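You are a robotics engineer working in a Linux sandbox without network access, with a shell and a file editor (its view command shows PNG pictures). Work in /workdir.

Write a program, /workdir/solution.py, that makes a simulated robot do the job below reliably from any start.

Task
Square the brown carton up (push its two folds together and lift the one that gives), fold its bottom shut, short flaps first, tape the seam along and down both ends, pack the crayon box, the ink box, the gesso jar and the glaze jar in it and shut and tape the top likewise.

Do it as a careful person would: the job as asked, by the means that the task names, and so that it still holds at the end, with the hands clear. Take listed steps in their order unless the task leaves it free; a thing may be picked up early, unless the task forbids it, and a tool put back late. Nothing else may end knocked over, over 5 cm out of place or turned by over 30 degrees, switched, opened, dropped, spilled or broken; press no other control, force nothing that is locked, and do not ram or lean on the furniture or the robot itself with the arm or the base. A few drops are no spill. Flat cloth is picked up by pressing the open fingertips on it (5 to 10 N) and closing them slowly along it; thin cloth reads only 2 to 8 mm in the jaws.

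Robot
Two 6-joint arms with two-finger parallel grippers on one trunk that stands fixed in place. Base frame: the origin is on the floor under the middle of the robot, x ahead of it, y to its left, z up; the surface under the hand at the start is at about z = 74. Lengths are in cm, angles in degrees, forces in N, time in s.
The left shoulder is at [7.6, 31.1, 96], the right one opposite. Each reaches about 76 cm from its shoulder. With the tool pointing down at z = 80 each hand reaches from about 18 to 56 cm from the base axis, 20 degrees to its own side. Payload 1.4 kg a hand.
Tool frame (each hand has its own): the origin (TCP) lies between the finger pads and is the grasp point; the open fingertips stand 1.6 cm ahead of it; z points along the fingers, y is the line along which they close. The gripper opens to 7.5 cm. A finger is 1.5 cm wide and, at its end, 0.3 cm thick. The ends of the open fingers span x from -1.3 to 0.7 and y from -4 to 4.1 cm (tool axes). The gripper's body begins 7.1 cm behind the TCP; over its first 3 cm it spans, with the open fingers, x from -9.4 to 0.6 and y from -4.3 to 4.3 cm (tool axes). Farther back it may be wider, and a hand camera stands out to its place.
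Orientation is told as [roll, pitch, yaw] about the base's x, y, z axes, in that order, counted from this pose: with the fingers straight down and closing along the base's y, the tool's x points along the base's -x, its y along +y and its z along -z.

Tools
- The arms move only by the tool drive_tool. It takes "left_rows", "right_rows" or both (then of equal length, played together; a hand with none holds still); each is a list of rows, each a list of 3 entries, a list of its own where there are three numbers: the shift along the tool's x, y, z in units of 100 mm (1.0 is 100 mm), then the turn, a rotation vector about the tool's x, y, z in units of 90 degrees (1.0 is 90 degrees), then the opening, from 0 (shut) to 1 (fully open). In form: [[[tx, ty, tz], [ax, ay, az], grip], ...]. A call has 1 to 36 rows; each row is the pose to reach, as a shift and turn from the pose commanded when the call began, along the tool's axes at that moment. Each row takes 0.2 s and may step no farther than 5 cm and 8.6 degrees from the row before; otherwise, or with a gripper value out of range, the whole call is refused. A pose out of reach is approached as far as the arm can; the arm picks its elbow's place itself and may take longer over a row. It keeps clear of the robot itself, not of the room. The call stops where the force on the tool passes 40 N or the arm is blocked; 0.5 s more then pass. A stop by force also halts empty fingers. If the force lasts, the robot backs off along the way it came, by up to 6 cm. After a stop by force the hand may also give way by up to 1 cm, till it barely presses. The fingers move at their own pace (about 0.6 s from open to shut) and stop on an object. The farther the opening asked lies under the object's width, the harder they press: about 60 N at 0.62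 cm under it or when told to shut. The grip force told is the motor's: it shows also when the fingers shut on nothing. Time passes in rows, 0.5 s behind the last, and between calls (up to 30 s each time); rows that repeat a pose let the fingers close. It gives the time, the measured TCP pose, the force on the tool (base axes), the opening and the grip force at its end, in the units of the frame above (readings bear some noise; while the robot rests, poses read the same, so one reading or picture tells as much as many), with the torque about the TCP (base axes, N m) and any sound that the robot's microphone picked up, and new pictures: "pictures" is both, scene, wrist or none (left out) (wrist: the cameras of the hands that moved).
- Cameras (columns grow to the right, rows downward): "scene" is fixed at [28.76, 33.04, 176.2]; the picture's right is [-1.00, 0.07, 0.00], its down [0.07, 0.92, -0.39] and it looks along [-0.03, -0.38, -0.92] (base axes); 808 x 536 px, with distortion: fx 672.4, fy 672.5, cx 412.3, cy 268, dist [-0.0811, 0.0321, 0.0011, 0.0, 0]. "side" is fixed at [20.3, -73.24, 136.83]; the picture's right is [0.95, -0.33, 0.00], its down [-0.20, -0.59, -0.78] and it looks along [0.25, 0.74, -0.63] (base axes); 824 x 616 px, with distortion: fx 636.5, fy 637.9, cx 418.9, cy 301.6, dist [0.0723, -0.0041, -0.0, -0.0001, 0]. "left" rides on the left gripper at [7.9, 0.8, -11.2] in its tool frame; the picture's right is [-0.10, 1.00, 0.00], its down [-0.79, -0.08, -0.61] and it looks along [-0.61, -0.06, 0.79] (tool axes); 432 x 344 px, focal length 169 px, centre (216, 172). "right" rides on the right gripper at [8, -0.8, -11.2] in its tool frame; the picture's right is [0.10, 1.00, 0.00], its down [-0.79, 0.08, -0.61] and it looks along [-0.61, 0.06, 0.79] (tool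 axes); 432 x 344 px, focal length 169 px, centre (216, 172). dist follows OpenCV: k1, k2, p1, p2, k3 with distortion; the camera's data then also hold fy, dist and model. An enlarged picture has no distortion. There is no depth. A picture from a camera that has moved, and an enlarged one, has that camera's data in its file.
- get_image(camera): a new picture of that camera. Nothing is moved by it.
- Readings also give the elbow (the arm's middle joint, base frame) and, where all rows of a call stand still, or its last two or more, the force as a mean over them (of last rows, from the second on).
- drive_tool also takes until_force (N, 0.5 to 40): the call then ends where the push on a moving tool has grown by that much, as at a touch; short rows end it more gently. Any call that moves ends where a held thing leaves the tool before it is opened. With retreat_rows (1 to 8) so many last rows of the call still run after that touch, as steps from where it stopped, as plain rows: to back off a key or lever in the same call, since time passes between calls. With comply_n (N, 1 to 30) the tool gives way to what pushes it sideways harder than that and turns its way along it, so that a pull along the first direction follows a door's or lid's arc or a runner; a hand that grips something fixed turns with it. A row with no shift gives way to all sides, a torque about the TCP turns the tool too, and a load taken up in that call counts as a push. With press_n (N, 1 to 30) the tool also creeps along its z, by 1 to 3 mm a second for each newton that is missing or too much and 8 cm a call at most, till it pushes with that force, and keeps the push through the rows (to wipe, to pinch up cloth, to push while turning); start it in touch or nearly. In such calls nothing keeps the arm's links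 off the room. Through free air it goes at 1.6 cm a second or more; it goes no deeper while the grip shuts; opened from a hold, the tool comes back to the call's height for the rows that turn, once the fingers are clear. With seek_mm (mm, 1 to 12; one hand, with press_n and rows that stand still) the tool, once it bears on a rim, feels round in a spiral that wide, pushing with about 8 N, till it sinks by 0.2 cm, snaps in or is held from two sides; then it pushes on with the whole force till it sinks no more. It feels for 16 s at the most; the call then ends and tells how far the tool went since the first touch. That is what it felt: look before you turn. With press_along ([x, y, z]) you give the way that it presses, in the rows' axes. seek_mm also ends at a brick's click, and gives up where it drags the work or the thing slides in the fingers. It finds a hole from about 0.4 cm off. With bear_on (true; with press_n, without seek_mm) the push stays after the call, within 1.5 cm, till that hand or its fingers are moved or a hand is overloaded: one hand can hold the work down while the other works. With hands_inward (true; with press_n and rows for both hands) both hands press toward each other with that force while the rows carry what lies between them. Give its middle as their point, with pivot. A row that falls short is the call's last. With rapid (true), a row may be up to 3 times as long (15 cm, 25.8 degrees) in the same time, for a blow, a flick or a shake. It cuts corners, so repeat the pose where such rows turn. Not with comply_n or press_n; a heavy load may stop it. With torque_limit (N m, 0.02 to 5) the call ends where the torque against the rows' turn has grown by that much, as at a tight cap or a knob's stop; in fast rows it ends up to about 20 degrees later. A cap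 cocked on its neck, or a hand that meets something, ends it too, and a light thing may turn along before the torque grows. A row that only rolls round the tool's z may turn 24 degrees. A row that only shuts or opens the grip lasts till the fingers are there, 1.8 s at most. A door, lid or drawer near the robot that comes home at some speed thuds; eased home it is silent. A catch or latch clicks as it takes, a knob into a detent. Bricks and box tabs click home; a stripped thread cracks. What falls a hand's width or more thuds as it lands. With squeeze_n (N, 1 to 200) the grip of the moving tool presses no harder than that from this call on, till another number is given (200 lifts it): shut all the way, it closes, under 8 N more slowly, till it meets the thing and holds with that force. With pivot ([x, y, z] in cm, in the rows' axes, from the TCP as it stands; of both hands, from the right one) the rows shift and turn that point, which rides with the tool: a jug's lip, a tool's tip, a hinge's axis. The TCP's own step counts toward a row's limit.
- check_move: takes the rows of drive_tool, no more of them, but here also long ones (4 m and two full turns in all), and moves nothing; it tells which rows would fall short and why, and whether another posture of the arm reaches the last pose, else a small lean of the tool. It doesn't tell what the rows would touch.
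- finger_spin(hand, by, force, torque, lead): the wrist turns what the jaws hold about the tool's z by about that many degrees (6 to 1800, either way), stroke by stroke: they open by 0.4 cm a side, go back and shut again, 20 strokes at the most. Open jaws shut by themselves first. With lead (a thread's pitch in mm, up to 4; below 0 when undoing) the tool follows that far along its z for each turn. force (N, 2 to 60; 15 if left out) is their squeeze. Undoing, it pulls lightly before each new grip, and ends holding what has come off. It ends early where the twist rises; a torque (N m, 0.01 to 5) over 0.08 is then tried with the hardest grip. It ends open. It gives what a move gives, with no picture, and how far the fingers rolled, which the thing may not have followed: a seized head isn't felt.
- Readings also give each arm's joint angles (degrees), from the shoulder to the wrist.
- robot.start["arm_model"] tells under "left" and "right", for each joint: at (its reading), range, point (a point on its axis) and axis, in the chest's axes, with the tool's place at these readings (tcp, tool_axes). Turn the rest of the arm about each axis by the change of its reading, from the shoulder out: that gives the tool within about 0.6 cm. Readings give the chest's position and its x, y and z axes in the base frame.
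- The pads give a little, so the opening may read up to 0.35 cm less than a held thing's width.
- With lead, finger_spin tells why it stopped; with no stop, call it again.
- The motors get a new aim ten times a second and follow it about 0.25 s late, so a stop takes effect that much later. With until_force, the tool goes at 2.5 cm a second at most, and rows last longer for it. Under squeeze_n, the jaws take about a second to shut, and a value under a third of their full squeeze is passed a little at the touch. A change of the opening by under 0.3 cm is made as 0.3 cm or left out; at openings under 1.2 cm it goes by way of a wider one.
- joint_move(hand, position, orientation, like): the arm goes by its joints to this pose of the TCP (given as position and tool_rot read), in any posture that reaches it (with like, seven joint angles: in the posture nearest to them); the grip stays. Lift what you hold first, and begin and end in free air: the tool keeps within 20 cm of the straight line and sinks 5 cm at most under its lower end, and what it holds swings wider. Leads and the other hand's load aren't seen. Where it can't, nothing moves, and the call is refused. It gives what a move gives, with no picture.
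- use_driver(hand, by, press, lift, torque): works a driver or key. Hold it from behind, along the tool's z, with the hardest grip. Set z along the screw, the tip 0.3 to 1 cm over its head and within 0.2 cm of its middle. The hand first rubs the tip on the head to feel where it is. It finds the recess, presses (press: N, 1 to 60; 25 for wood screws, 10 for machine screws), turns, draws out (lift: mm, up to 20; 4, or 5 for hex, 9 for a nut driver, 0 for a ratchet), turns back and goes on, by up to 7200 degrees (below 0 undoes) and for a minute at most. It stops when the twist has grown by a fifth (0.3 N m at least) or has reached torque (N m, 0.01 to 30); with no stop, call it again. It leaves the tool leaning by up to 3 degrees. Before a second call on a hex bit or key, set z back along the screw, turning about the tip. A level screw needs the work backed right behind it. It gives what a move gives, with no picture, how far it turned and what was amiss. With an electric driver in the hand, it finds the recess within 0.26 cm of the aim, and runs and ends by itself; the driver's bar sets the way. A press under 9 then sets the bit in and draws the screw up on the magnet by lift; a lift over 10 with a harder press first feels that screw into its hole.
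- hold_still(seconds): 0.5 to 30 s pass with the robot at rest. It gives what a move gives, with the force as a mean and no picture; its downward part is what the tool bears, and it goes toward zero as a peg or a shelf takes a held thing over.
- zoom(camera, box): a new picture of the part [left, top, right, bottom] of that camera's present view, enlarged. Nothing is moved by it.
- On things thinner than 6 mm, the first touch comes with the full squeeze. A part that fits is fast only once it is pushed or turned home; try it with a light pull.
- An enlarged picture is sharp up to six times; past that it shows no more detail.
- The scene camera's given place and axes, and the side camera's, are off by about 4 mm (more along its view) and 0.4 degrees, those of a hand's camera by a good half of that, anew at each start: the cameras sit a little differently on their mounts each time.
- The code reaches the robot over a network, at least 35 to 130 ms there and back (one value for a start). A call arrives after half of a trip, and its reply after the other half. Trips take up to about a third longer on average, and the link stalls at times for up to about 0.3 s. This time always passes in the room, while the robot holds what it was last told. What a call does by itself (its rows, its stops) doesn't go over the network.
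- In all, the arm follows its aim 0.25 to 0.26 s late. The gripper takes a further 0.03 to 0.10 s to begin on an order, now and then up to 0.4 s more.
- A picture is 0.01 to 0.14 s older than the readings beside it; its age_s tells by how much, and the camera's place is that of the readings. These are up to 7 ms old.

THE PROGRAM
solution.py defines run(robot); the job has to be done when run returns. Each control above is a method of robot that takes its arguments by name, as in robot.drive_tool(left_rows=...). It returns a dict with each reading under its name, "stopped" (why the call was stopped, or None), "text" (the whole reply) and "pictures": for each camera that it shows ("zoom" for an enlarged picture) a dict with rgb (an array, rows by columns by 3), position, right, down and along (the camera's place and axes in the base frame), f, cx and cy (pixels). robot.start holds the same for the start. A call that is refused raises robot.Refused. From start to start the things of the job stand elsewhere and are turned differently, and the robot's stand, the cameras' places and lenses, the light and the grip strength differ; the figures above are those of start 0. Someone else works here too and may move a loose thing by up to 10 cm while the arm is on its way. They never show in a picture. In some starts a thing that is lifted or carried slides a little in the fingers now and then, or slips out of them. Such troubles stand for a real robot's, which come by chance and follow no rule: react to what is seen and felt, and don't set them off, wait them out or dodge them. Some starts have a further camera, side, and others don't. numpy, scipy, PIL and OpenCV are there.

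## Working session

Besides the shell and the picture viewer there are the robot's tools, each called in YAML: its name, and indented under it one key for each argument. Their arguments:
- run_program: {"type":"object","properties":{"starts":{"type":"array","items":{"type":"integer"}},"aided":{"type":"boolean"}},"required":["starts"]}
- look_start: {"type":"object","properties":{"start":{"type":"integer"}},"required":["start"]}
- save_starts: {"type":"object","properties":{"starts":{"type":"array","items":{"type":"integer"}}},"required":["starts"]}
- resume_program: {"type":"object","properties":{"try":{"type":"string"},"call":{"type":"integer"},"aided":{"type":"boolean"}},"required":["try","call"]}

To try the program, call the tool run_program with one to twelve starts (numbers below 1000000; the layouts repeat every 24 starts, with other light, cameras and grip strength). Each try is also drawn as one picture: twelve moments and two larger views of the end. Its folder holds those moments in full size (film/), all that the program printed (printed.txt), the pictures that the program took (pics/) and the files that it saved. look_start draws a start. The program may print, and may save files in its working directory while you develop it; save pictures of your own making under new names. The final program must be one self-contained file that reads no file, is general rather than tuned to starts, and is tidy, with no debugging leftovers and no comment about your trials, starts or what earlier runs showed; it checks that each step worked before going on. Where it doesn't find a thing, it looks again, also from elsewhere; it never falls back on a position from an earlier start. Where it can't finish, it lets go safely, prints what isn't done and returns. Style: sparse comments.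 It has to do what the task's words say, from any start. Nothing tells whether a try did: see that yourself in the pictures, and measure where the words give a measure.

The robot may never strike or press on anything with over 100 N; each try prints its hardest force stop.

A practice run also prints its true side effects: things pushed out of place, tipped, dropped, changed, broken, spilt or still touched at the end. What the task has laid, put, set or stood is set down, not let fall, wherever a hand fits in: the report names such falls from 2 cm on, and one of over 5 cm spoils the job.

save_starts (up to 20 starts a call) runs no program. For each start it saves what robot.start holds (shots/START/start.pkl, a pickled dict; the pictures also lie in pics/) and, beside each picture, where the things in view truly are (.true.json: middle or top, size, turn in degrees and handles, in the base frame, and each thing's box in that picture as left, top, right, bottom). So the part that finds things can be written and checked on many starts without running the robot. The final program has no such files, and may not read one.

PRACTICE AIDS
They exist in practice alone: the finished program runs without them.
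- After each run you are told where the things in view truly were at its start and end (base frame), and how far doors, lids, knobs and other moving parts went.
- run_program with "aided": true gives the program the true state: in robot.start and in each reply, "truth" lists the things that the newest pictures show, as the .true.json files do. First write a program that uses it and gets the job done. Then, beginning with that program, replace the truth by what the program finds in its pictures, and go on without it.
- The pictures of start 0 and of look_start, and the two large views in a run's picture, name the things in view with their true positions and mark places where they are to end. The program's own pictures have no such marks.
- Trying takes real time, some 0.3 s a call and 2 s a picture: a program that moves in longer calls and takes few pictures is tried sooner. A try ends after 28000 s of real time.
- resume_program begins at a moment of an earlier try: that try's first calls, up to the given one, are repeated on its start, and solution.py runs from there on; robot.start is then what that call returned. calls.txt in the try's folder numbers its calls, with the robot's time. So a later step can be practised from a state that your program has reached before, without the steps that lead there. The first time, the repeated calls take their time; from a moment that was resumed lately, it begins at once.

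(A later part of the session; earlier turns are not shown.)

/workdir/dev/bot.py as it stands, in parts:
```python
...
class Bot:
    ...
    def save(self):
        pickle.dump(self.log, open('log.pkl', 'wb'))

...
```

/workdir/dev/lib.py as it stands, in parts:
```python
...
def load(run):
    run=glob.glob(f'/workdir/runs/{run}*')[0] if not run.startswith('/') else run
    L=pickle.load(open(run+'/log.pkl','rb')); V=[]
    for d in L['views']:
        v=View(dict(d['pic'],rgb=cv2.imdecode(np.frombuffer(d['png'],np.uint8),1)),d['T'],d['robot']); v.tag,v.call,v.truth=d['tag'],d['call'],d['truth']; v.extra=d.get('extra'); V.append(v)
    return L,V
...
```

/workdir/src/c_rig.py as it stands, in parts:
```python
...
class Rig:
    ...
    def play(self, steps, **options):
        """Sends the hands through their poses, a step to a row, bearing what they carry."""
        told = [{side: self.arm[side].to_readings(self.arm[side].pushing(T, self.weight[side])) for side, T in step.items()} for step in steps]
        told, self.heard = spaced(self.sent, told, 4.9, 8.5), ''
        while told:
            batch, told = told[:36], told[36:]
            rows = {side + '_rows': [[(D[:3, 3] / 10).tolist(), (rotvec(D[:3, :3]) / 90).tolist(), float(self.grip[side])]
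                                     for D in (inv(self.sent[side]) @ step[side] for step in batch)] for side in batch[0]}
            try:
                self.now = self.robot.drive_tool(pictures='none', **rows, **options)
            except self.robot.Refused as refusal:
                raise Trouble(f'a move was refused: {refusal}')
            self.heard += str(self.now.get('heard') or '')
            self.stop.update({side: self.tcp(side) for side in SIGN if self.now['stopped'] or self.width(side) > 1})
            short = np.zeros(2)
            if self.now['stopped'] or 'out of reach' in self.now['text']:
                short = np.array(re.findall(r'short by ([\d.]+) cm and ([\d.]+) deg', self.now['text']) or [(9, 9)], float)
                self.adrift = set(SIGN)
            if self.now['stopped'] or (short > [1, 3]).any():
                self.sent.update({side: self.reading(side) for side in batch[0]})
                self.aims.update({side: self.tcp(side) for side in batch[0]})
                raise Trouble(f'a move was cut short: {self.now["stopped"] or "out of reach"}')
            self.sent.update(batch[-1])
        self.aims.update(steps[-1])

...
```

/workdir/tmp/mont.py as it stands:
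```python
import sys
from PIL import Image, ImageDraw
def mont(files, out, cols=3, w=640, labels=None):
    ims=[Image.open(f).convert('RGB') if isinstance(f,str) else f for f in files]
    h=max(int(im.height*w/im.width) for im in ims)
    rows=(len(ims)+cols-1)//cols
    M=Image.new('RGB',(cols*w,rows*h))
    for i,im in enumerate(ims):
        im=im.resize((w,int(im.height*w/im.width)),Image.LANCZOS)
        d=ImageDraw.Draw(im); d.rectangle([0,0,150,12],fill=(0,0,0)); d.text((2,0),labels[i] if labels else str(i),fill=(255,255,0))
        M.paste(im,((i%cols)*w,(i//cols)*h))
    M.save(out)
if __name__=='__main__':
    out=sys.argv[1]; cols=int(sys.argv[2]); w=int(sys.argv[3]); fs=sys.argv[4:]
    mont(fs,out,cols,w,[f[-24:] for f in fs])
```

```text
truly, at the start (base frame, cm): brown carton middle [51.0, -7.7, 74.2], turned -92.0 degrees; crayon box middle [49.2, 14.3, 75.2], turned -65.0 degrees; brown carton inside top [46.5, -7.6, 82.3], turned -92.0 degrees; ink box middle [63.3, 19.8, 75.8], turned 153.0 degrees; gesso jar middle [36.2, 10.1, 76.0], turned -54.0 degrees; glaze jar middle [36.6, 21.4, 76.0], turned -77.0 degrees; brown carton back bottom flap middle [41.3, -23.4, 75.1], turned to 0.0 degrees (shut 90.0, open 0.0); brown carton front bottom flap middle [41.9, -7.4, 74.2], turned to 0.0 degrees (shut 90.0, open 0.0); brown carton left bottom flap middle [42.3, -4.4, 74.8], turned to 0.0 degrees (shut 90.0, open 0.0); brown carton back wall middle [50.5, -23.7, 75.1], turned to 178.0 degrees (shut 90.0, open 0.0); brown carton left wall middle [51.1, -4.7, 74.8], turned to 2.0 degrees (shut 90.0, open 0.0); brown carton back top flap middle [59.6, -24.0, 75.1], turned to 0.0 degrees (shut 90.0, open 0.0); brown carton front top flap middle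 [60.1, -8.0, 74.2], turned to 0.0 degrees (shut 90.0, open 0.0); brown carton left top flap middle [59.8, -5.0, 74.8], turned to 0.0 degrees (shut 90.0, open 0.0); red tape gun middle [51.8, -42.1, 76.9], turned 2.0 degrees; leaflet middle [74.1, -11.5, 87.3], turned -90.0 degrees
truly, at the end (base frame, cm): brown carton middle [47.3, -8.8, 79.2], turned -46.0 degrees; crayon box middle [40.5, -8.6, 75.9], turned 130.0 degrees; brown carton inside top [41.4, -14.5, 74.8], turned -46.0 degrees; ink box middle [35.4, -12.4, 76.5], turned -45.0 degrees; gesso jar middle [46.7, -14.7, 76.7], turned -97.0 degrees; glaze jar middle [43.8, -21.2, 76.7], turned -164.0 degrees; ledge peg middle [37.5, -74.0, 75.8], turned -90.0 degrees; ledge peg middle [37.5, -78.5, 75.8], turned -90.0 degrees; easel top rail middle [50.0, -54.5, 74.7], turned 0.0 degrees; easel mast middle [50.4, -60.0, 74.6], turned -90.0 degrees; easel upright middle [50.5, -65.0, 74.7], turned -90.0 degrees; easel upright middle [50.5, -70.0, 74.7], turned -90.0 degrees; brass rail nut middle [37.5, -84.0, 74.7], turned 180.0 degrees; red tape gun middle [51.7, -42.1, 76.9], turned 2.0 degrees; brown carton back wall middle [35.6, -20.2, 79.2], turned to 90.2 degrees (shut 90.0, open 0.0); brown carton back top flap middle [38.5, -17.4, 84.3], turned to 90.1 degrees (shut 90.0, open 0.0)
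truly, parts that move: brown carton back bottom flap turns from 90 (shut) to 0 (open) degrees: 0 at the start, -1.1 to 90.3 on the way, 90 at the end; brown carton front bottom flap turns from 90 (shut) to 0 (open) degrees: 0 at the start, -0.7 to 90.3 on the way, 90 at the end; brown carton left bottom flap turns from 90 (shut) to 0 (open) degrees: 0 at the start, 0 to 116.8 on the way, 89.7 at the end; brown carton back wall turns from 90 (shut) to 0 (open) degrees: 178 at the start, 45 to 178 on the way, 90.2 at the end; brown carton left wall turns from 90 (shut) to 0 (open) degrees: 2 at the start, 2 to 135 on the way, 89.8 at the end; brown carton back top flap turns from 90 (shut) to 0 (open) degrees: 0 at the start, -0.9 to 90.3 on the way, 90.1 at the end; brown carton front top flap turns from 90 (shut) to 0 (open) degrees: 0 at the start, -0.6 to 90.3 on the way, 90.2 at the end; brown carton left top flap turns from 90 (shut) to 0 (open) degrees: 0 at the start, -1.5 to 114.5 on the way, 89.9 at the end
ok 538 1238 2462

start 419: the program ran to its end; ended at 680 s after 294 calls; force stops 0; side effects: none; picture: runs/074_start419/film.png
truly, at the start (base frame, cm): brown carton middle [42.0, -15.6, 74.2], turned -70.0 degrees; crayon box middle [49.1, 6.5, 75.2], turned -94.0 degrees; brown carton inside top [37.8, -17.1, 82.3], turned -70.0 degrees; ink box middle [59.7, 10.7, 75.8], turned -24.0 degrees; gesso jar middle [39.1, 5.7, 76.0], turned -86.0 degrees; glaze jar middle [39.4, 14.0, 76.0], turned -21.0 degrees; brown carton left bottom flap middle [32.7, -15.8, 74.8], turned to 0.0 degrees (shut 90.0, open 0.0); brown carton front bottom flap middle [33.4, -18.7, 74.2], turned to 0.0 degrees (shut 90.0, open 0.0); brown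 carton left wall middle [40.9, -12.8, 74.8], turned to 2.0 degrees (shut 90.0, open 0.0); brown carton left top flap middle [49.1, -9.8, 74.8], turned to 0.0 degrees (shut 90.0, open 0.0); brown carton back bottom flap middle [38.8, -33.8, 75.1], turned to 0.0 degrees (shut 90.0, open 0.0); brown carton front top flap middle [50.5, -12.5, 74.2], turned to 0.0 degrees (shut 90.0, open 0.0); brown carton back wall middle [47.4, -30.6, 75.1], turned to 178.0 degrees (shut 90.0, open 0.0); brown carton right bottom flap middle [40.2, -36.5, 74.5], turned to -0.0 degrees (shut 90.0, open 0.0); brown carton right wall middle [48.5, -33.5, 74.5], turned to 2.0 degrees (shut 90.0, open 0.0); brown carton back top flap middle [56.0, -27.5, 75.1], turned to 0.0 degrees (shut 90.0, open 0.0)
truly, at the end (base frame, cm): brown carton middle [35.0, -21.9, 87.1], turned -45.0 degrees; crayon box middle [49.1, 6.5, 75.2], turned -94.0 degrees; brown carton inside top [40.8, -16.1, 91.6], turned -45.0 degrees; ink box middle [59.7, 10.7, 75.8], turned -24.0 degrees; gesso jar middle [39.1, 5.7, 76.0], turned -86.0 degrees; glaze jar middle [39.4, 14.0, 76.0], turned -21.0 degrees; brown carton left bottom flap middle [35.8, -11.0, 92.1], turned to 86.4 degrees (shut 90.0, open 0.0); brown carton back bottom flap middle [44.7, -12.3, 95.2], turned to 42.9 degrees (shut 90.0, open 0.0); brown carton front bottom flap middle [36.9, -20.0, 95.3], turned to 40.7 degrees (shut 90.0, open 0.0); brown carton left wall middle [33.0, -8.2, 87.1], turned to 89.8 degrees (shut 90.0, open 0.0); brown carton back wall middle [46.7, -10.3, 87.1], turned to 90.2 degrees (shut 90.0, open 0.0); brown carton right bottom flap middle [45.9, -21.1, 92.1], turned to 86.6 degrees (shut 90.0, open 0.0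); brown carton left top flap middle [33.0, -8.2, 78.4], turned to -0.0 degrees (shut 90.0, open 0.0); brown carton right wall middle [48.8, -24.0, 87.1], turned to 89.8 degrees (shut 90.0, open 0.0); brown carton back top flap middle [46.6, -10.4, 78.0], turned to 1.0 degrees (shut 90.0, open 0.0); brown carton front top flap middle [35.1, -21.8, 78.0], turned to 0.5 degrees (shut 90.0, open 0.0)
truly, parts that move: brown carton left bottom flap turns from 90 (shut) to 0 (open) degrees: 0 at the start, 0 to 116.7 on the way, 86.4 at the end; brown carton front bottom flap turns from 90 (shut) to 0 (open) degrees: 0 at the start, -1 to 76 on the way, 40.7 at the end; brown carton left wall turns from 90 (shut) to 0 (open) degrees: 2 at the start, 2 to 135 on the way, 89.8 at the end; brown carton left top flap turns from 90 (shut) to 0 (open) degrees: 0 at the start, 0 to 0 on the way, -0 at the end; brown carton back bottom flap turns from 90 (shut) to 0 (open) degrees: 0 at the start, -0.8 to 77.9 on the way, 42.9 at the end; brown carton front top flap turns from 90 (shut) to 0 (open) degrees: 0 at the start, -0.3 to 1.9 on the way, 0.5 at the end; brown carton back wall turns from 90 (shut) to 0 (open) degrees: 178 at the start, 45 to 178 on the way, 90.2 at the end; brown carton right bottom flap turns from 90 (shut) to 0 (open) degrees: -0 at the start, -0 to 117.2 on the way, 86.6 at the end
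FAILED 6 Trouble('it did not work in several tries')

start 420: the program ran to its end; ended at 1229 s after 522 calls; force stops 0; side effects: none; picture: runs/074_start420/film.png
truly, at the start (base frame, cm): brown carton middle [41.3, -13.8, 74.2], turned -82.0 degrees; crayon box middle [43.4, 8.1, 75.2], turned -59.0 degrees; brown carton inside top [36.8, -14.4, 82.3], turned -82.0 degrees; ink box middle [61.2, 9.3, 75.8], turned -15.0 degrees; gesso jar middle [31.4, 2.0, 76.0], turned -92.0 degrees; glaze jar middle [33.1, 11.9, 76.0], turned -20.0 degrees; brown carton left bottom flap middle [32.2, -12.0, 74.8], turned to 0.0 degrees (shut 90.0, open 0.0); brown carton front bottom flap middle [32.2, -15.0, 74.2], turned to 0.0 degrees (shut 90.0, open 0.0); brown carton left wall middle [40.9, -10.8, 74.8], turned to 2.0 degrees (shut 90.0, open 0.0); brown carton back bottom flap middle [34.3, -30.9, 75.1], turned to 0.0 degrees (shut 90.0, open 0.0); brown carton back wall middle [43.4, -29.7, 75.1], turned to 178.0 degrees (shut 90.0, open 0.0); brown carton left top flap middle [49.5, -9.7, 74.8], turned to 0.0 degrees (shut 90.0, open 0.0); brown carton right bottom flap middle [35.1, -33.8, 74.5], turned to -0.0 degrees (shut 90.0, open 0.0); brown carton front top flap middle [50.3, -12.6, 74.2], turned to 0.0 degrees (shut 90.0, open 0.0); brown carton right wall middle [43.8, -32.7, 74.5], turned to 2.0 degrees (shut 90.0, open 0.0); brown carton back top flap middle [52.4, -28.5, 75.1], turned to 0.0 degrees (shut 90.0, open 0.0)
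truly, at the end (base frame, cm): brown carton middle [46.6, -10.0, 79.2], turned -45.0 degrees; crayon box middle [39.7, -9.8, 75.9], turned 130.0 degrees; brown carton inside top [40.7, -15.7, 74.8], turned -45.0 degrees; ink box middle [35.2, -13.9, 76.5], turned 137.0 degrees; gesso jar middle [45.9, -15.9, 76.7], turned 167.0 degrees; glaze jar middle [43.4, -22.5, 76.7], turned -127.0 degrees; easel top rail middle [45.0, -64.5, 74.7], turned 0.0 degrees; easel mast middle [45.4, -70.0, 74.6], turned -90.0 degrees; red tape gun middle [51.2, -52.1, 76.9], turned -5.0 degrees; easel upright middle [45.5, -75.0, 74.7], turned -90.0 degrees; ledge peg middle [32.5, -84.0, 75.8], turned -90.0 degrees; brown carton back wall middle [35.0, -21.5, 79.2], turned to 90.3 degrees (shut 90.0, open 0.0); easel upright middle [45.5, -80.0, 74.7], turned -90.0 degrees; brown carton back top flap middle [37.9, -18.7, 84.3], turned to 90.1 degrees (shut 90.0, open 0.0); ledge peg middle [32.5, -88.5, 75.8], turned -90.0 degrees; brown carton right top flap middle [45.8, -20.8, 83.9], turned to 89.9 degrees (shut 90.0, open 0.0)
truly, parts that move: brown carton left bottom flap turns from 90 (shut) to 0 (open) degrees: 0 at the start, 0 to 116.6 on the way, 89.7 at the end; brown carton front bottom flap turns from 90 (shut) to 0 (open) degrees: 0 at the start, -1 to 90.3 on the way, 90 at the end; brown carton left wall turns from 90 (shut) to 0 (open) degrees: 2 at the start, 2 to 135 on the way, 89.7 at the end; brown carton back bottom flap turns from 90 (shut) to 0 (open) degrees: 0 at the start, -0.9 to 90.3 on the way, 90 at the end; brown carton back wall turns from 90 (shut) to 0 (open) degrees: 178 at the start, 45 to 178 on the way, 90.3 at the end; brown carton left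 top flap turns from 90 (shut) to 0 (open) degrees: 0 at the start, -1.5 to 115.7 on the way, 89.9 at the end; brown carton right bottom flap turns from 90 (shut) to 0 (open) degrees: -0 at the start, -0 to 122.2 on the way, 89.7 at the end; brown carton front top flap turns from 90 (shut) to 0 (open) degrees: 0 at the start, -0.8 to 90.3 on the way, 90.2 at the end
ok 522 1229 2420

start 421: the program ran to its end; ended at 1232 s after 514 calls; force stops 0; side effects: none; picture: runs/074_start421/film.png
truly, at the start (base frame, cm): brown carton middle [44.0, -8.5, 74.2], turned -90.0 degrees; crayon box middle [45.9, 9.9, 75.2], turned -130.0 degrees; brown carton inside top [39.5, -8.5, 82.3], turned -90.0 degrees; ink box middle [58.0, 14.1, 75.8], turned 30.0 degrees; gesso jar middle [28.5, 10.2, 76.0], turned 116.0 degrees; glaze jar middle [32.9, 18.5, 76.0], turned -66.0 degrees; brown carton left bottom flap middle [35.3, -5.5, 74.8], turned to 0.0 degrees (shut 90.0, open 0.0); brown carton front bottom flap middle [34.9, -8.5, 74.2], turned to 0.0 degrees (shut 90.0, open 0.0); brown carton left wall middle [44.0, -5.5, 74.8], turned to 2.0 degrees (shut 90.0, open 0.0); brown carton back bottom flap middle [34.9, -24.5, 75.1], turned to 0.0 degrees (shut 90.0, open 0.0); brown carton right bottom flap middle [35.3, -27.5, 74.5], turned to -0.0 degrees (shut 90.0, open 0.0); brown carton back wall middle [44.0, -24.5, 75.1], turned to 178.0 degrees (shut 90.0, open 0.0); brown carton left top flap middle [52.7, -5.5, 74.8], turned to 0.0 degrees (shut 90.0, open 0.0); brown carton front top flap middle [53.1, -8.5, 74.2], turned to 0.0 degrees (shut 90.0, open 0.0); brown carton right wall middle [44.0, -27.5, 74.5], turned to 2.0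 degrees (shut 90.0, open 0.0); brown carton back top flap middle [53.1, -24.5, 75.1], turned to 0.0 degrees (shut 90.0, open 0.0)
truly, at the end (base frame, cm): brown carton middle [46.8, -10.4, 79.2], turned -45.0 degrees; crayon box middle [39.9, -10.3, 75.9], turned -49.0 degrees; brown carton inside top [41.0, -16.1, 74.8], turned -45.0 degrees; ink box middle [34.9, -14.3, 76.5], turned 136.0 degrees; gesso jar middle [46.3, -16.3, 76.7], turned 14.0 degrees; glaze jar middle [43.5, -23.1, 76.7], turned -153.0 degrees; easel top rail middle [45.0, -59.5, 74.7], turned 0.0 degrees; easel mast middle [45.4, -65.0, 74.6], turned -90.0 degrees; ledge peg middle [32.5, -79.0, 75.8], turned -90.0 degrees; red tape gun middle [46.4, -46.0, 76.9], turned 0.0 degrees; easel upright middle [45.5, -70.0, 74.7], turned -90.0 degrees; ledge peg middle [32.5, -83.5, 75.8], turned -90.0 degrees; easel upright middle [45.5, -75.0, 74.7], turned -90.0 degrees; brown carton back wall middle [35.2, -21.9, 79.2], turned to 90.3 degrees (shut 90.0, open 0.0); brown carton back top flap middle [38.1, -19.0, 84.3], turned to 90.1 degrees (shut 90.0, open 0.0); brass rail nut middle [32.5, -89.0, 74.7], turned 180.0 degrees
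truly, parts that move: brown carton left bottom flap turns from 90 (shut) to 0 (open) degrees: 0 at the start, 0 to 116.9 on the way, 89.7 at the end; brown carton front bottom flap turns from 90 (shut) to 0 (open) degrees: 0 at the start, -1.3 to 90.3 on the way, 90 at the end; brown carton left wall turns from 90 (shut) to 0 (open) degrees: 2 at the start, 2 to 135 on the way, 89.7 at the end; brown carton back bottom flap turns from 90 (shut) to 0 (open) degrees: 0 at the start, -1.1 to 90.3 on the way, 90 at the end; brown carton right bottom flap turns from 90 (shut) to 0 (open) degrees: -0 at the start, -0 to 117.5 on the way, 89.7 at the end; brown carton back wall turns from 90 (shut) to 0 (open) degrees: 178 at the start, 45 to 178 on the way, 90.3 at the end; brown carton left top flap turns from 90 (shut) to 0 (open) degrees: 0 at the start, -1 to 116.1 on the way, 90 at the end; brown carton front top flap turns from 90 (shut) to 0 (open) degrees: 0 at the start, -0.4 to 90.3 on the way, 90.3 at the end
ok 514 1231 2409

start 422: the program ran to its end; ended at 1404 s after 601 calls; force stops 0; side effects: none; picture: runs/074_start422/film.png
truly, at the start (base frame, cm): crayon box middle [54.1, 18.7, 75.2], turned -1.0 degrees; brown carton inside top [42.0, -2.6, 82.3], turned -89.0 degrees; ink box middle [66.9, 15.9, 75.8], turned -75.0 degrees; gesso jar middle [41.5, 14.7, 76.0], turned 11.0 degrees; glaze jar middle [42.2, 22.5, 76.0], turned -73.0 degrees; brown carton left bottom flap middle [37.6, 0.3, 74.8], turned to 0.0 degrees (shut 90.0, open 0.0); brown carton front bottom flap middle [37.3, -2.7, 74.2], turned to 0.0 degrees (shut 90.0, open 0.0); brown carton back bottom flap middle [37.7, -18.7, 75.1], turned to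 0.0 degrees (shut 90.0, open 0.0); brown carton left wall middle [46.4, 0.6, 74.8], turned to 2.0 degrees (shut 90.0, open 0.0); brown carton right bottom flap middle [38.2, -21.7, 74.5], turned to -0.0 degrees (shut 90.0, open 0.0); brown carton back wall middle [46.8, -18.4, 75.1], turned to 178.0 degrees (shut 90.0, open 0.0); brown carton left top flap middle [55.1, 0.8, 74.8], turned to 0.0 degrees (shut 90.0, open 0.0); brown carton right wall middle [46.9, -21.5, 74.5], turned to 2.0 degrees (shut 90.0, open 0.0); brown carton front top flap middle [55.6, -2.2, 74.2], turned to 0.0 degrees (shut 90.0, open 0.0); brown carton back top flap middle [56.0, -18.2, 75.1], turned to 0.0 degrees (shut 90.0, open 0.0); brown carton right top flap middle [55.6, -21.2, 74.5], turned to -0.0 degrees (shut 90.0, open 0.0)
truly, at the end (base frame, cm): brown carton middle [51.8, -8.5, 79.2], turned -45.0 degrees; crayon box middle [44.9, -8.8, 75.9], turned -49.0 degrees; brown carton inside top [46.0, -14.3, 74.8], turned -45.0 degrees; ink box middle [39.9, -12.3, 76.5], turned 135.0 degrees; gesso jar middle [51.3, -14.5, 76.7], turned -30.0 degrees; glaze jar middle [48.8, -21.2, 76.7], turned 180.0 degrees; ledge peg middle [42.5, -74.0, 75.8], turned -90.0 degrees; ledge peg middle [42.5, -78.5, 75.8], turned -90.0 degrees; easel top rail middle [55.0, -54.5, 74.7], turned 0.0 degrees; easel mast middle [55.4, -60.0, 74.6], turned -90.0 degrees; easel upright middle [55.5, -65.0, 74.7], turned -90.0 degrees; easel upright middle [55.5, -70.0, 74.7], turned -90.0 degrees; brown carton back wall middle [40.3, -20.1, 79.2], turned to 90.2 degrees (shut 90.0, open 0.0)
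truly, parts that move: brown carton left bottom flap turns from 90 (shut) to 0 (open) degrees: 0 at the start, 0 to 117.2 on the way, 89.7 at the end; brown carton front bottom flap turns from 90 (shut) to 0 (open) degrees: 0 at the start, -0.5 to 90.3 on the way, 90 at the end; brown carton back bottom flap turns from 90 (shut) to 0 (open) degrees: 0 at the start, -1.4 to 90.3 on the way, 90 at the end; brown carton left wall turns from 90 (shut) to 0 (open) degrees: 2 at the start, 2 to 135 on the way, 89.8 at the end; brown carton right bottom flap turns from 90 (shut) to 0 (open) degrees: -0 at the start, -0 to 116.8 on the way, 89.7 at the end; brown carton back wall turns from 90 (shut) to 0 (open) degrees: 178 at the start, 45 to 178 on the way, 90.2 at the end; brown carton left top flap turns from 90 (shut) to 0 (open) degrees: 0 at the start, -1.6 to 115.2 on the way, 90 at the end; brown carton right wall turns from 90 (shut) to 0 (open) degrees: 2 at the start, 2 to 135 on the way, 89.8 at the end
ok 601 1403 2593

start 423: the program ran to its end; ended at 1358 s after 563 calls; force stops 0; side effects: none; picture: runs/074_start423/film.png
truly, at the start (base frame, cm): brown carton middle [44.0, -3.5, 74.2], turned -90.0 degrees; crayon box middle [43.5, 17.5, 75.2], turned -87.0 degrees; brown carton inside top [39.5, -3.5, 82.3], turned -90.0 degrees; ink box middle [55.8, 24.6, 75.8], turned -10.0 degrees; gesso jar middle [31.4, 11.0, 76.0], turned -83.0 degrees; glaze jar middle [34.5, 22.0, 76.0], turned -90.0 degrees; brown carton front bottom flap middle [34.9, -3.5, 74.2], turned to 0.0 degrees (shut 90.0, open 0.0); brown carton left bottom flap middle [35.3, -0.5, 74.8], turned to 0.0 degrees (shut 90.0, open 0.0); brown carton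 back bottom flap middle [34.9, -19.5, 75.1], turned to 0.0 degrees (shut 90.0, open 0.0); brown carton right bottom flap middle [35.2, -22.5, 74.5], turned to -0.0 degrees (shut 90.0, open 0.0); brown carton left wall middle [44.0, -0.5, 74.8], turned to 2.0 degrees (shut 90.0, open 0.0); brown carton back wall middle [44.0, -19.5, 75.1], turned to 178.0 degrees (shut 90.0, open 0.0); brown carton right wall middle [44.0, -22.5, 74.5], turned to 2.0 degrees (shut 90.0, open 0.0); brown carton left top flap middle [52.7, -0.5, 74.8], turned to 0.0 degrees (shut 90.0, open 0.0); brown carton front top flap middle [53.1, -3.5, 74.2], turned to 0.0 degrees (shut 90.0, open 0.0); brown carton back top flap middle [53.1, -19.5, 75.1], turned to 0.0 degrees (shut 90.0, open 0.0)
truly, at the end (base frame, cm): brown carton middle [46.2, -8.6, 79.2], turned -45.0 degrees; crayon box middle [39.6, -8.2, 75.9], turned -50.0 degrees; brown carton inside top [40.4, -14.3, 74.8], turned -45.0 degrees; ink box middle [34.2, -12.4, 76.5], turned 136.0 degrees; gesso jar middle [45.4, -14.7, 76.7], turned -164.0 degrees; glaze jar middle [42.6, -20.8, 76.7], turned -176.0 degrees; ledge peg middle [32.5, -74.0, 75.8], turned -90.0 degrees; easel top rail middle [45.0, -54.5, 74.7], turned 0.0 degrees; easel mast middle [45.4, -60.0, 74.6], turned -90.0 degrees; easel upright middle [45.5, -65.0, 74.7], turned -90.0 degrees; ledge peg middle [32.5, -78.5, 75.8], turned -90.0 degrees; easel upright middle [45.5, -70.0, 74.7], turned -90.0 degrees; red tape gun middle [46.2, -41.1, 76.9], turned 0.0 degrees; brass rail nut middle [32.5, -84.0, 74.7], turned 180.0 degrees; brown carton back wall middle [34.6, -20.1, 79.2], turned to 90.3 degrees (shut 90.0, open 0.0); brown carton back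 top flap middle [37.5, -17.3, 84.3], turned to 90.1 degrees (shut 90.0, open 0.0)
truly, parts that move: brown carton front bottom flap turns from 90 (shut) to 0 (open) degrees: 0 at the start, -1.6 to 90.3 on the way, 90 at the end; brown carton left bottom flap turns from 90 (shut) to 0 (open) degrees: 0 at the start, 0 to 116.6 on the way, 89.7 at the end; brown carton back bottom flap turns from 90 (shut) to 0 (open) degrees: 0 at the start, -1.5 to 90.3 on the way, 90 at the end; brown carton right bottom flap turns from 90 (shut) to 0 (open) degrees: -0 at the start, -0 to 122.1 on the way, 89.7 at the end; brown carton left wall turns from 90 (shut) to 0 (open) degrees: 2 at the start, 2 to 135 on the way, 89.7 at the end; brown carton back wall turns from 90 (shut) to 0 (open) degrees: 178 at the start, 45 to 178 on the way, 90.3 at the end; brown carton right wall turns from 90 (shut) to 0 (open) degrees: 2 at the start, 2 to 135 on the way, 89.7 at the end; brown carton left top flap turns from 90 (shut) to 0 (open) degrees: 0 at the start, -1.6 to 115.6 on the way, 89.9 at the end
ok 563 1357 2570

start 424: the program ran to its end; ended at 1341 s after 589 calls; force stops 0; side effects: none; picture: runs/074_start424/film.png
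truly, at the start (base frame, cm): crayon box middle [56.0, 18.1, 75.2], turned -96.0 degrees; brown carton inside top [43.6, -1.5, 82.3], turned -106.0 degrees; ink box middle [64.8, 20.7, 75.8], turned -77.0 degrees; gesso jar middle [46.6, 19.8, 76.0], turned -73.0 degrees; glaze jar middle [37.3, 21.4, 76.0], turned -5.0 degrees; brown carton back bottom flap middle [34.6, -15.6, 75.1], turned to 0.0 degrees (shut 90.0, open 0.0); brown carton right bottom flap middle [34.1, -18.6, 74.5], turned to -0.0 degrees (shut 90.0, open 0.0); brown carton front bottom flap middle [39.1, -0.2, 74.2], turned to 0.0 degrees (shut 90.0, open 0.0); brown carton left bottom flap middle [40.4, 2.6, 74.8], turned to 0.0 degrees (shut 90.0, open 0.0); brown carton back wall middle [43.4, -18.1, 75.1], turned to 178.0 degrees (shut 90.0, open 0.0); brown carton right wall middle [42.5, -21.1, 74.5], turned to 2.0 degrees (shut 90.0, open 0.0); brown carton left wall middle [48.7, 0.1, 74.8], turned to 2.0 degrees (shut 90.0, open 0.0); brown carton back top flap middle [52.1, -20.7, 75.1], turned to 0.0 degrees (shut 90.0, open 0.0); brown carton right top flap middle [50.9, -23.5, 74.5], turned to -0.0 degrees (shut 90.0, open 0.0); brown carton front top flap middle [56.6, -5.4, 74.2], turned to 0.0 degrees (shut 90.0, open 0.0); brown carton left top flap middle [57.1, -2.4, 74.8], turned to 0.0 degrees (shut 90.0, open 0.0)
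truly, at the end (base frame, cm): brown carton middle [47.4, -10.3, 79.2], turned -45.0 degrees; crayon box middle [40.6, -10.4, 75.9], turned 131.0 degrees; brown carton inside top [41.6, -16.1, 74.8], turned -45.0 degrees; ink box middle [35.7, -14.4, 76.5], turned 137.0 degrees; gesso jar middle [47.4, -16.3, 76.7], turned -157.0 degrees; glaze jar middle [44.1, -22.9, 76.7], turned -72.0 degrees; ledge peg middle [37.5, -74.0, 75.8], turned -90.0 degrees; ledge peg middle [37.5, -78.5, 75.8], turned -90.0 degrees; easel top rail middle [50.0, -54.5, 74.7], turned 0.0 degrees; easel mast middle [50.4, -60.0, 74.6], turned -90.0 degrees; easel upright middle [50.5, -65.0, 74.7], turned -90.0 degrees; easel upright middle [50.5, -70.0, 74.7], turned -90.0 degrees; brass rail nut middle [37.5, -84.0, 74.7], turned 180.0 degrees; brown carton back wall middle [35.8, -21.9, 79.2], turned to 90.2 degrees (shut 90.0, open 0.0); brown carton back top flap middle [38.7, -19.0, 84.3], turned to 90.1 degrees (shut 90.0, open 0.0); red tape gun middle [55.2, -44.0, 76.9], turned 2.0 degrees
truly, parts that move: brown carton back bottom flap turns from 90 (shut) to 0 (open) degrees: 0 at the start, -1.2 to 90.3 on the way, 90 at the end; brown carton right bottom flap turns from 90 (shut) to 0 (open) degrees: -0 at the start, -0 to 117.7 on the way, 89.7 at the end; brown carton front bottom flap turns from 90 (shut) to 0 (open) degrees: 0 at the start, -0.9 to 90.3 on the way, 90 at the end; brown carton left bottom flap turns from 90 (shut) to 0 (open) degrees: 0 at the start, 0 to 117.4 on the way, 89.7 at the end; brown carton back wall turns from 90 (shut) to 0 (open) degrees: 178 at the start, 45 to 178 on the way, 90.2 at the end; brown carton right wall turns from 90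 (shut) to 0 (open) degrees: 2 at the start, 2 to 135 on the way, 89.8 at the end; brown carton left wall turns from 90 (shut) to 0 (open) degrees: 2 at the start, 2 to 135 on the way, 89.8 at the end; brown carton back top flap turns from 90 (shut) to 0 (open) degrees: 0 at the start, -1.1 to 90.3 on the way, 90.1 at the end
ok 589 1340 2520

start 428: the program ran to its end; ended at 1280 s after 527 calls; force stops 0; side effects: none; picture: runs/074_start428/film.png
truly, at the start (base frame, cm): brown carton middle [38.6, -2.8, 74.2], turned -87.0 degrees; crayon box middle [45.1, 20.2, 75.2], turned -86.0 degrees; brown carton inside top [34.1, -3.1, 82.3], turned -87.0 degrees; ink box middle [61.9, 15.7, 75.8], turned -19.0 degrees; gesso jar middle [35.9, 14.1, 76.0], turned -26.0 degrees; glaze jar middle [37.3, 21.9, 76.0], turned 95.0 degrees; brown carton left bottom flap middle [29.7, -0.3, 74.8], turned to 0.0 degrees (shut 90.0, open 0.0); brown carton front bottom flap middle [29.4, -3.3, 74.2], turned to 0.0 degrees (shut 90.0, open 0.0); brown carton left wall middle [38.4, 0.2, 74.8], turned to 2.0 degrees (shut 90.0, open 0.0); brown carton back bottom flap middle [30.2, -19.3, 75.1], turned to 0.0 degrees (shut 90.0, open 0.0); brown carton back wall middle [39.3, -18.8, 75.1], turned to 178.0 degrees (shut 90.0, open 0.0); brown carton right bottom flap middle [30.7, -22.2, 74.5], turned to -0.0 degrees (shut 90.0, open 0.0); brown carton left top flap middle [47.1, 0.6, 74.8], turned to 0.0 degrees (shut 90.0, open 0.0); brown carton front top flap middle [47.7, -2.4, 74.2], turned to 0.0 degrees (shut 90.0, open 0.0); brown carton right wall middle [39.5, -21.8, 74.5], turned to 2.0 degrees (shut 90.0, open 0.0); brown carton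 back top flap middle [48.5, -18.4, 75.1], turned to 0.0 degrees (shut 90.0, open 0.0)
truly, at the end (base frame, cm): brown carton middle [47.5, -10.2, 79.2], turned -46.0 degrees; crayon box middle [40.6, -10.0, 75.9], turned 132.0 degrees; brown carton inside top [41.7, -15.9, 74.8], turned -46.0 degrees; ink box middle [36.0, -14.1, 76.5], turned 135.0 degrees; gesso jar middle [47.0, -16.2, 76.7], turned -108.0 degrees; glaze jar middle [44.2, -22.6, 76.7], turned 9.0 degrees; ledge peg middle [32.5, -74.0, 75.8], turned -90.0 degrees; easel top rail middle [45.0, -54.5, 74.7], turned 0.0 degrees; easel mast middle [45.4, -60.0, 74.6], turned -90.0 degrees; easel upright middle [45.5, -65.0, 74.7], turned -90.0 degrees; ledge peg middle [32.5, -78.5, 75.8], turned -90.0 degrees; easel upright middle [45.5, -70.0, 74.7], turned -90.0 degrees; red tape gun middle [47.6, -44.4, 76.9], turned -5.0 degrees; brass rail nut middle [32.5, -84.0, 74.7], turned 180.0 degrees; brown carton back wall middle [35.9, -21.7, 79.2], turned to 90.2 degrees (shut 90.0, open 0.0); brown carton back top flap middle [38.8, -18.8, 84.3], turned to 90.1 degrees (shut 90.0, open 0.0)
truly, parts that move: brown carton left bottom flap turns from 90 (shut) to 0 (open) degrees: 0 at the start, 0 to 116.2 on the way, 89.7 at the end; brown carton front bottom flap turns from 90 (shut) to 0 (open) degrees: 0 at the start, -1 to 90.3 on the way, 90 at the end; brown carton left wall turns from 90 (shut) to 0 (open) degrees: 2 at the start, 2 to 135 on the way, 89.8 at the end; brown carton back bottom flap turns from 90 (shut) to 0 (open) degrees: 0 at the start, -0.6 to 90.3 on the way, 90 at the end; brown carton back wall turns from 90 (shut) to 0 (open) degrees: 178 at the start, 45 to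 178 on the way, 90.2 at the end; brown carton right bottom flap turns from 90 (shut) to 0 (open) degrees: -0 at the start, -0 to 117.6 on the way, 89.7 at the end; brown carton left top flap turns from 90 (shut) to 0 (open) degrees: 0 at the start, -1.5 to 115.9 on the way, 90 at the end; brown carton front top flap turns from 90 (shut) to 0 (open) degrees: 0 at the start, -0.9 to 90.3 on the way, 90.3 at the end
ok 527 1279 2483

start 431: the program ran to its end; ended at 1208 s after 514 calls; force stops 0; side effects: none; picture: runs/074_start431/film.png
truly, at the start (base frame, cm): brown carton middle [50.1, -13.7, 74.2], turned -92.0 degrees; crayon box middle [50.9, 8.1, 75.2], turned 63.0 degrees; brown carton inside top [45.7, -13.5, 82.3], turned -92.0 degrees; ink box middle [65.8, 7.0, 75.8], turned 16.0 degrees; gesso jar middle [36.9, 5.5, 76.0], turned -102.0 degrees; glaze jar middle [38.1, 13.3, 76.0], turned -73.0 degrees; brown carton back bottom flap middle [40.4, -29.3, 75.1], turned to 0.0 degrees (shut 90.0, open 0.0); brown carton front bottom flap middle [41.0, -13.3, 74.2], turned to 0.0 degrees (shut 90.0, open 0.0); brown carton left bottom flap middle [41.5, -10.3, 74.8], turned to 0.0 degrees (shut 90.0, open 0.0); brown carton right bottom flap middle [40.6, -32.3, 74.5], turned to -0.0 degrees (shut 90.0, open 0.0); brown carton back wall middle [49.5, -29.7, 75.1], turned to 178.0 degrees (shut 90.0, open 0.0); brown carton left wall middle [50.2, -10.7, 74.8], turned to 2.0 degrees (shut 90.0, open 0.0); brown carton right wall middle [49.4, -32.7, 74.5], turned to 2.0 degrees (shut 90.0, open 0.0); brown carton back top flap middle [58.6, -30.0, 75.1], turned to 0.0 degrees (shut 90.0, open 0.0); brown carton front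 top flap middle [59.2, -14.1, 74.2], turned to 0.0 degrees (shut 90.0, open 0.0); brown carton left top flap middle [59.0, -11.0, 74.8], turned to 0.0 degrees (shut 90.0, open 0.0)
truly, at the end (base frame, cm): brown carton middle [46.8, -10.1, 79.2], turned -45.0 degrees; crayon box middle [39.6, -10.2, 75.9], turned 130.0 degrees; brown carton inside top [41.0, -15.9, 74.8], turned -45.0 degrees; ink box middle [35.0, -14.3, 76.5], turned 138.0 degrees; gesso jar middle [46.1, -16.1, 76.7], turned 177.0 degrees; glaze jar middle [43.5, -22.5, 76.7], turned -119.0 degrees; easel top rail middle [50.0, -64.5, 74.7], turned 0.0 degrees; easel mast middle [50.4, -70.0, 74.6], turned -90.0 degrees; brown carton back wall middle [35.2, -21.7, 79.2], turned to 90.3 degrees (shut 90.0, open 0.0); red tape gun middle [53.3, -50.9, 76.9], turned 0.0 degrees; ledge peg middle [37.5, -84.0, 75.8], turned -90.0 degrees; brown carton back top flap middle [38.1, -18.8, 84.3], turned to 90.1 degrees (shut 90.0, open 0.0); easel upright middle [50.5, -75.0, 74.7], turned -90.0 degrees; brown carton right top flap middle [46.0, -21.0, 83.9], turned to 90.0 degrees (shut 90.0, open 0.0); ledge peg middle [37.5, -88.5, 75.8], turned -90.0 degrees
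truly, parts that move: brown carton back bottom flap turns from 90 (shut) to 0 (open) degrees: 0 at the start, -1.1 to 90.3 on the way, 90 at the end; brown carton front bottom flap turns from 90 (shut) to 0 (open) degrees: 0 at the start, -0.9 to 90.3 on the way, 90 at the end; brown carton left bottom flap turns from 90 (shut) to 0 (open) degrees: 0 at the start, 0 to 115.6 on the way, 89.7 at the end; brown carton right bottom flap turns from 90 (shut) to 0 (open) degrees: -0 at the start, -0 to 117.2 on the way, 89.7 at the end; brown carton back wall turns from 90 (shut) to 0 (open) degrees: 178 at the start, 45 to 178 on the way, 90.3 at the end; brown carton left wall turns from 90 (shut) to 0 (open) degrees: 2 at the start, 2 to 135 on the way, 89.7 at the end; brown carton right wall turns from 90 (shut) to 0 (open) degrees: 2 at the start, 2 to 135 on the way, 89.7 at the end; brown carton back top flap turns from 90 (shut) to 0 (open) degrees: 0 at the start, -1.2 to 90.3 on the way, 90.1 at the end
ok 514 1207 2495
```

```bash
cd /workdir; grep -H "PRINT" runs/074_*/notes.txt | sed 's/runs.074_start//; s/.notes.txt//; s/; the commanded pose is now the measured one//; s/a move was cut short: //' | cut -c1-160; echo; awk '/== 6/{p=1}p' runs/074_start419/notes.txt | head -30 | cut -c1-180
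```

```text
413:#291 t728 PRINT Trying again: the fingers missed the ink box.
419:#166 t431 PRINT Trying again: stopped in row 17 (right hand): the held thing left the tool.
419:#179 t456 PRINT Trying again: a pose is out of reach of the right arm.
419:#192 t488 PRINT Trying again: the fingers missed the tape gun.
419:#210 t523 PRINT Trying again: the fingers missed the tape gun.
419:#228 t559 PRINT Trying again: the fingers missed the tape gun.
419:#247 t594 PRINT Trying again: the fingers missed the tape gun.
419:#266 t630 PRINT Trying again: the fingers missed the tape gun.
419:#284 t664 PRINT Trying again: the fingers missed the tape gun.
420:#262 t682 PRINT Trying again: the fingers came down on the crayon box.
422:#65 t131 PRINT Trying again: the carton did not give.
422:#409 t982 PRINT Trying again: the fingers missed the gesso jar.
423:#323 t836 PRINT Trying again: the fingers missed the ink box.
424:#332 t797 PRINT Trying again: the fingers missed the ink box.

#142 t375 == 6 tape the bottom
#146 t389   see tape gun [ 62.6  -51.05  -4.6   74.05] q 0.61 2
#158 t411   see tape gun [ 49.4  -45.46  36.2   74.05] q 0.70 2
#166 t431 STOP stopped in row 17 (right hand): the held thing left the tool; the commanded pose is now the measured one
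#166 t431 THUD drive_tool
#166 t431 PRINT Trying again: a move was cut short: stopped in row 17 (right hand): the held thing left the tool; the commanded pose is now the measured one.
#168 t434   see tape gun [ 60.26 -46.29  36.6   74.05] q 0.46 1
#175 t441   see carton [ 40.75 -16.15  44.55  74.05  90.    42.    70.    42.    74.  ] q 0.39 3 {}
#179 t456   see tape gun [ 60.26 -46.34  16.2   74.05] q 0.38 2
#179 t456 PRINT Trying again: a pose is out of reach of the right arm.
#184 t468   see carton [ 40.75 -16.15  44.55  74.05  90.    42.    70.    42.    70.  ] q 0.40 3 {}
#188 t482   see tape gun [ 60.21 -46.34  11.    74.05] q 0.36 2
#192 t488 PRINT Trying again: the fingers missed the tape gun.
#197 t493   see tape gun [ 60.26 -46.29  13.    74.05] q 0.43 2
#202 t504   see carton [ 40.75 -16.2   44.4   74.05  91.4   42.    70.    42.    70.  ] q 0.34 3 {}
#206 t516   see tape gun [ 60.26 -46.29  10.4   74.05] q 0.36 2
#210 t523 PRINT Trying again: the fingers missed the tape gun.
#215 t528   see tape gun [ 60.26 -46.29  13.2   74.05] q 0.43 2
#220 t538   see carton [ 40.7  -16.05  44.55  74.05  90.2   42.    70.    42.    70.  ] q 0.39 3 {}
#224 t552   see tape gun [ 60.26 -46.29  12.6   74.05] q 0.34 2
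#228 t559 PRINT Trying again: the fingers missed the tape gun.
#233 t564   see tape gun [ 60.26 -46.29   9.2   74.05] q 0.41 2
#238 t574   see carton [ 40.7  -16.05  44.25  74.05  89.8   42.    70.    42.    70.  ] q 0.40 3 {}
#242 t586   see tape gun [ 60.26 -46.29  12.4   74.05] q 0.38 2
#247 t594 PRINT Trying again: the fingers missed the tape gun.
#252 t599   see tape gun [ 60.26 -46.29   9.2   74.05] q 0.41 2
#257 t609   see carton [ 40.7  -16.05  44.55  74.05  90.2   42.    70.    42.    70.  ] q 0.40 3 {}
#261 t622   see tape gun [ 60.26 -46.34   9.4   74.05] q 0.39 2
#266 t630 PRINT Trying again: the fingers missed the tape gun.
#271 t635   see tape gun [ 60.26 -46.29  13.2   74.05] q 0.44 2
```

View /workdir/runs/074_start419/film.png

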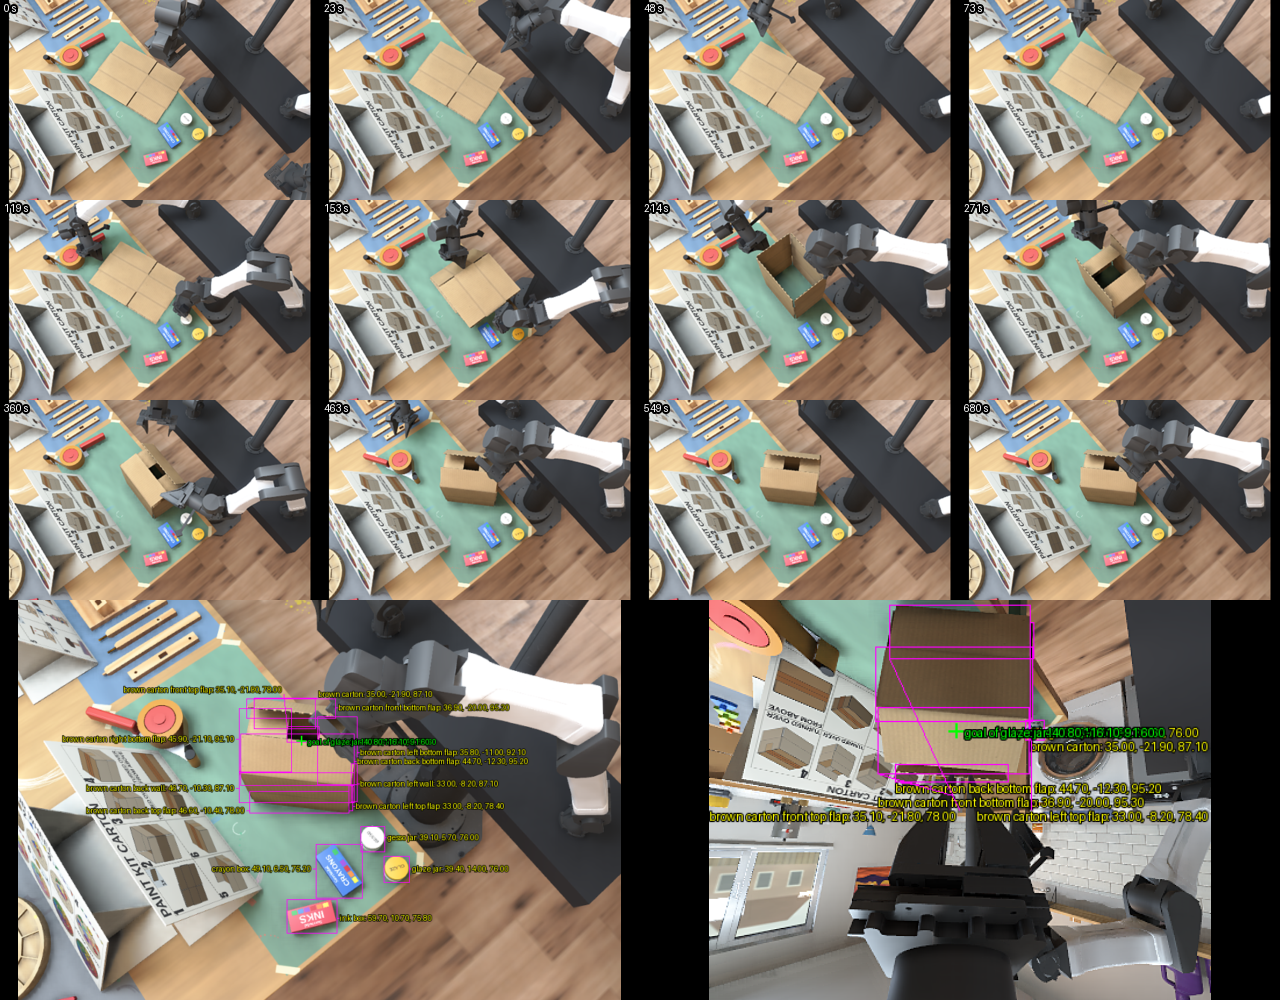

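```bash
cd /workdir; cat > tmp/an419.py <<'E'
exec(open('/workdir/dev/lib.py').read())
L,V=load('074_start419')
for r in L['log']:
    if 157<=r['call']<=168 and r['name']!='zoom':
        print(r['call'],r['name'],r['time'],r['right_position'],r['right_tool_rot'],r['right_contact_force'],r['right_torque'],r['right_grip_width'],r['right_grasp_force'],r.get('heard'))
W=Image.new('RGB',(480*3,360*2))
vs=[v for v in V if v.call in (168,178,179,196,197,188)]
for i,v in enumerate(vs): W.paste(Image.fromarray(v.rgb).resize((480,360)),(480*(i%3),360*(i//3)))
W.save('tmp/ov.png')
E
python3 tmp/an419.py; grep -h "left the tool" runs/0[5-7]*/notes.txt | grep STOP | wc -l; for f in runs/0[5-7]*/notes.txt; do awk -v f=$f '/== /{s=$4} /STOP.*left the tool/{ if(s==6||s==17||s==18) print f,s,$1,$7}' $f; done
```

```text
159 drive_tool 413.7 [43.85, -54.62, 79.56] [-1.2, 26.9, -150.5] [0.0, 0.3, -0.1] [0.0, 0.05, 0.01] 5.17 0.0 None
160 drive_tool 415.0 [43.81, -54.69, 77.04] [-1.2, 26.9, -150.6] [-1.1, 0.5, 0.1] [0.0, 0.01, -0.03] 5.17 0.0 None
161 drive_tool 416.0 [43.82, -54.68, 77.05] [-1.1, 26.9, -150.5] [-0.6, 1.1, 0.0] [0.01, 0.01, 0.0] 5.17 0.0 None
162 drive_tool 417.3 [43.83, -54.72, 77.01] [-1.6, 26.9, -150.8] [-0.5, 0.2, 1.2] [0.0, 0.24, 0.03] 2.18 55.1 None
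163 drive_tool 419.3 [43.91, -54.6, 78.98] [-1.4, 27.3, -150.6] [-0.5, -0.6, -5.7] [-0.25, 0.2, 0.01] 2.18 54.7 None
164 drive_tool 420.9 [43.86, -54.45, 85.02] [-1.4, 27.3, -150.7] [1.1, -0.8, -4.0] [-0.27, 0.21, -0.02] 2.18 54.4 None
165 drive_tool 427.1 [43.88, -54.45, 85.03] [-1.4, 27.4, -150.7] [0.2, 0.0, -4.3] [-0.28, 0.2, -0.01] 2.18 54.5 None
166 drive_tool 431.0 [55.06, -46.16, 106.7] [61.0, -25.8, -51.1] [0.2, 0.1, -0.7] [0.02, 0.02, -0.04] 0.0 42.3 thud
167 hold_still 433.6 [55.05, -46.2, 106.66] [61.0, -25.7, -51.2] [0.8, 0.3, 0.3] [0.02, 0.02, -0.04] 0.0 42.2 None
34
runs/056_start37/notes.txt 17 #460 5
runs/056_start47/notes.txt 6 #160 5
runs/057_start58/notes.txt 6 #160 5
runs/069_start113/notes.txt 6 #161 5
runs/069_start115/notes.txt 6 #163 5
runs/071_start331/notes.txt 6 #163 5
runs/074_start419/notes.txt 6 #166 17
```

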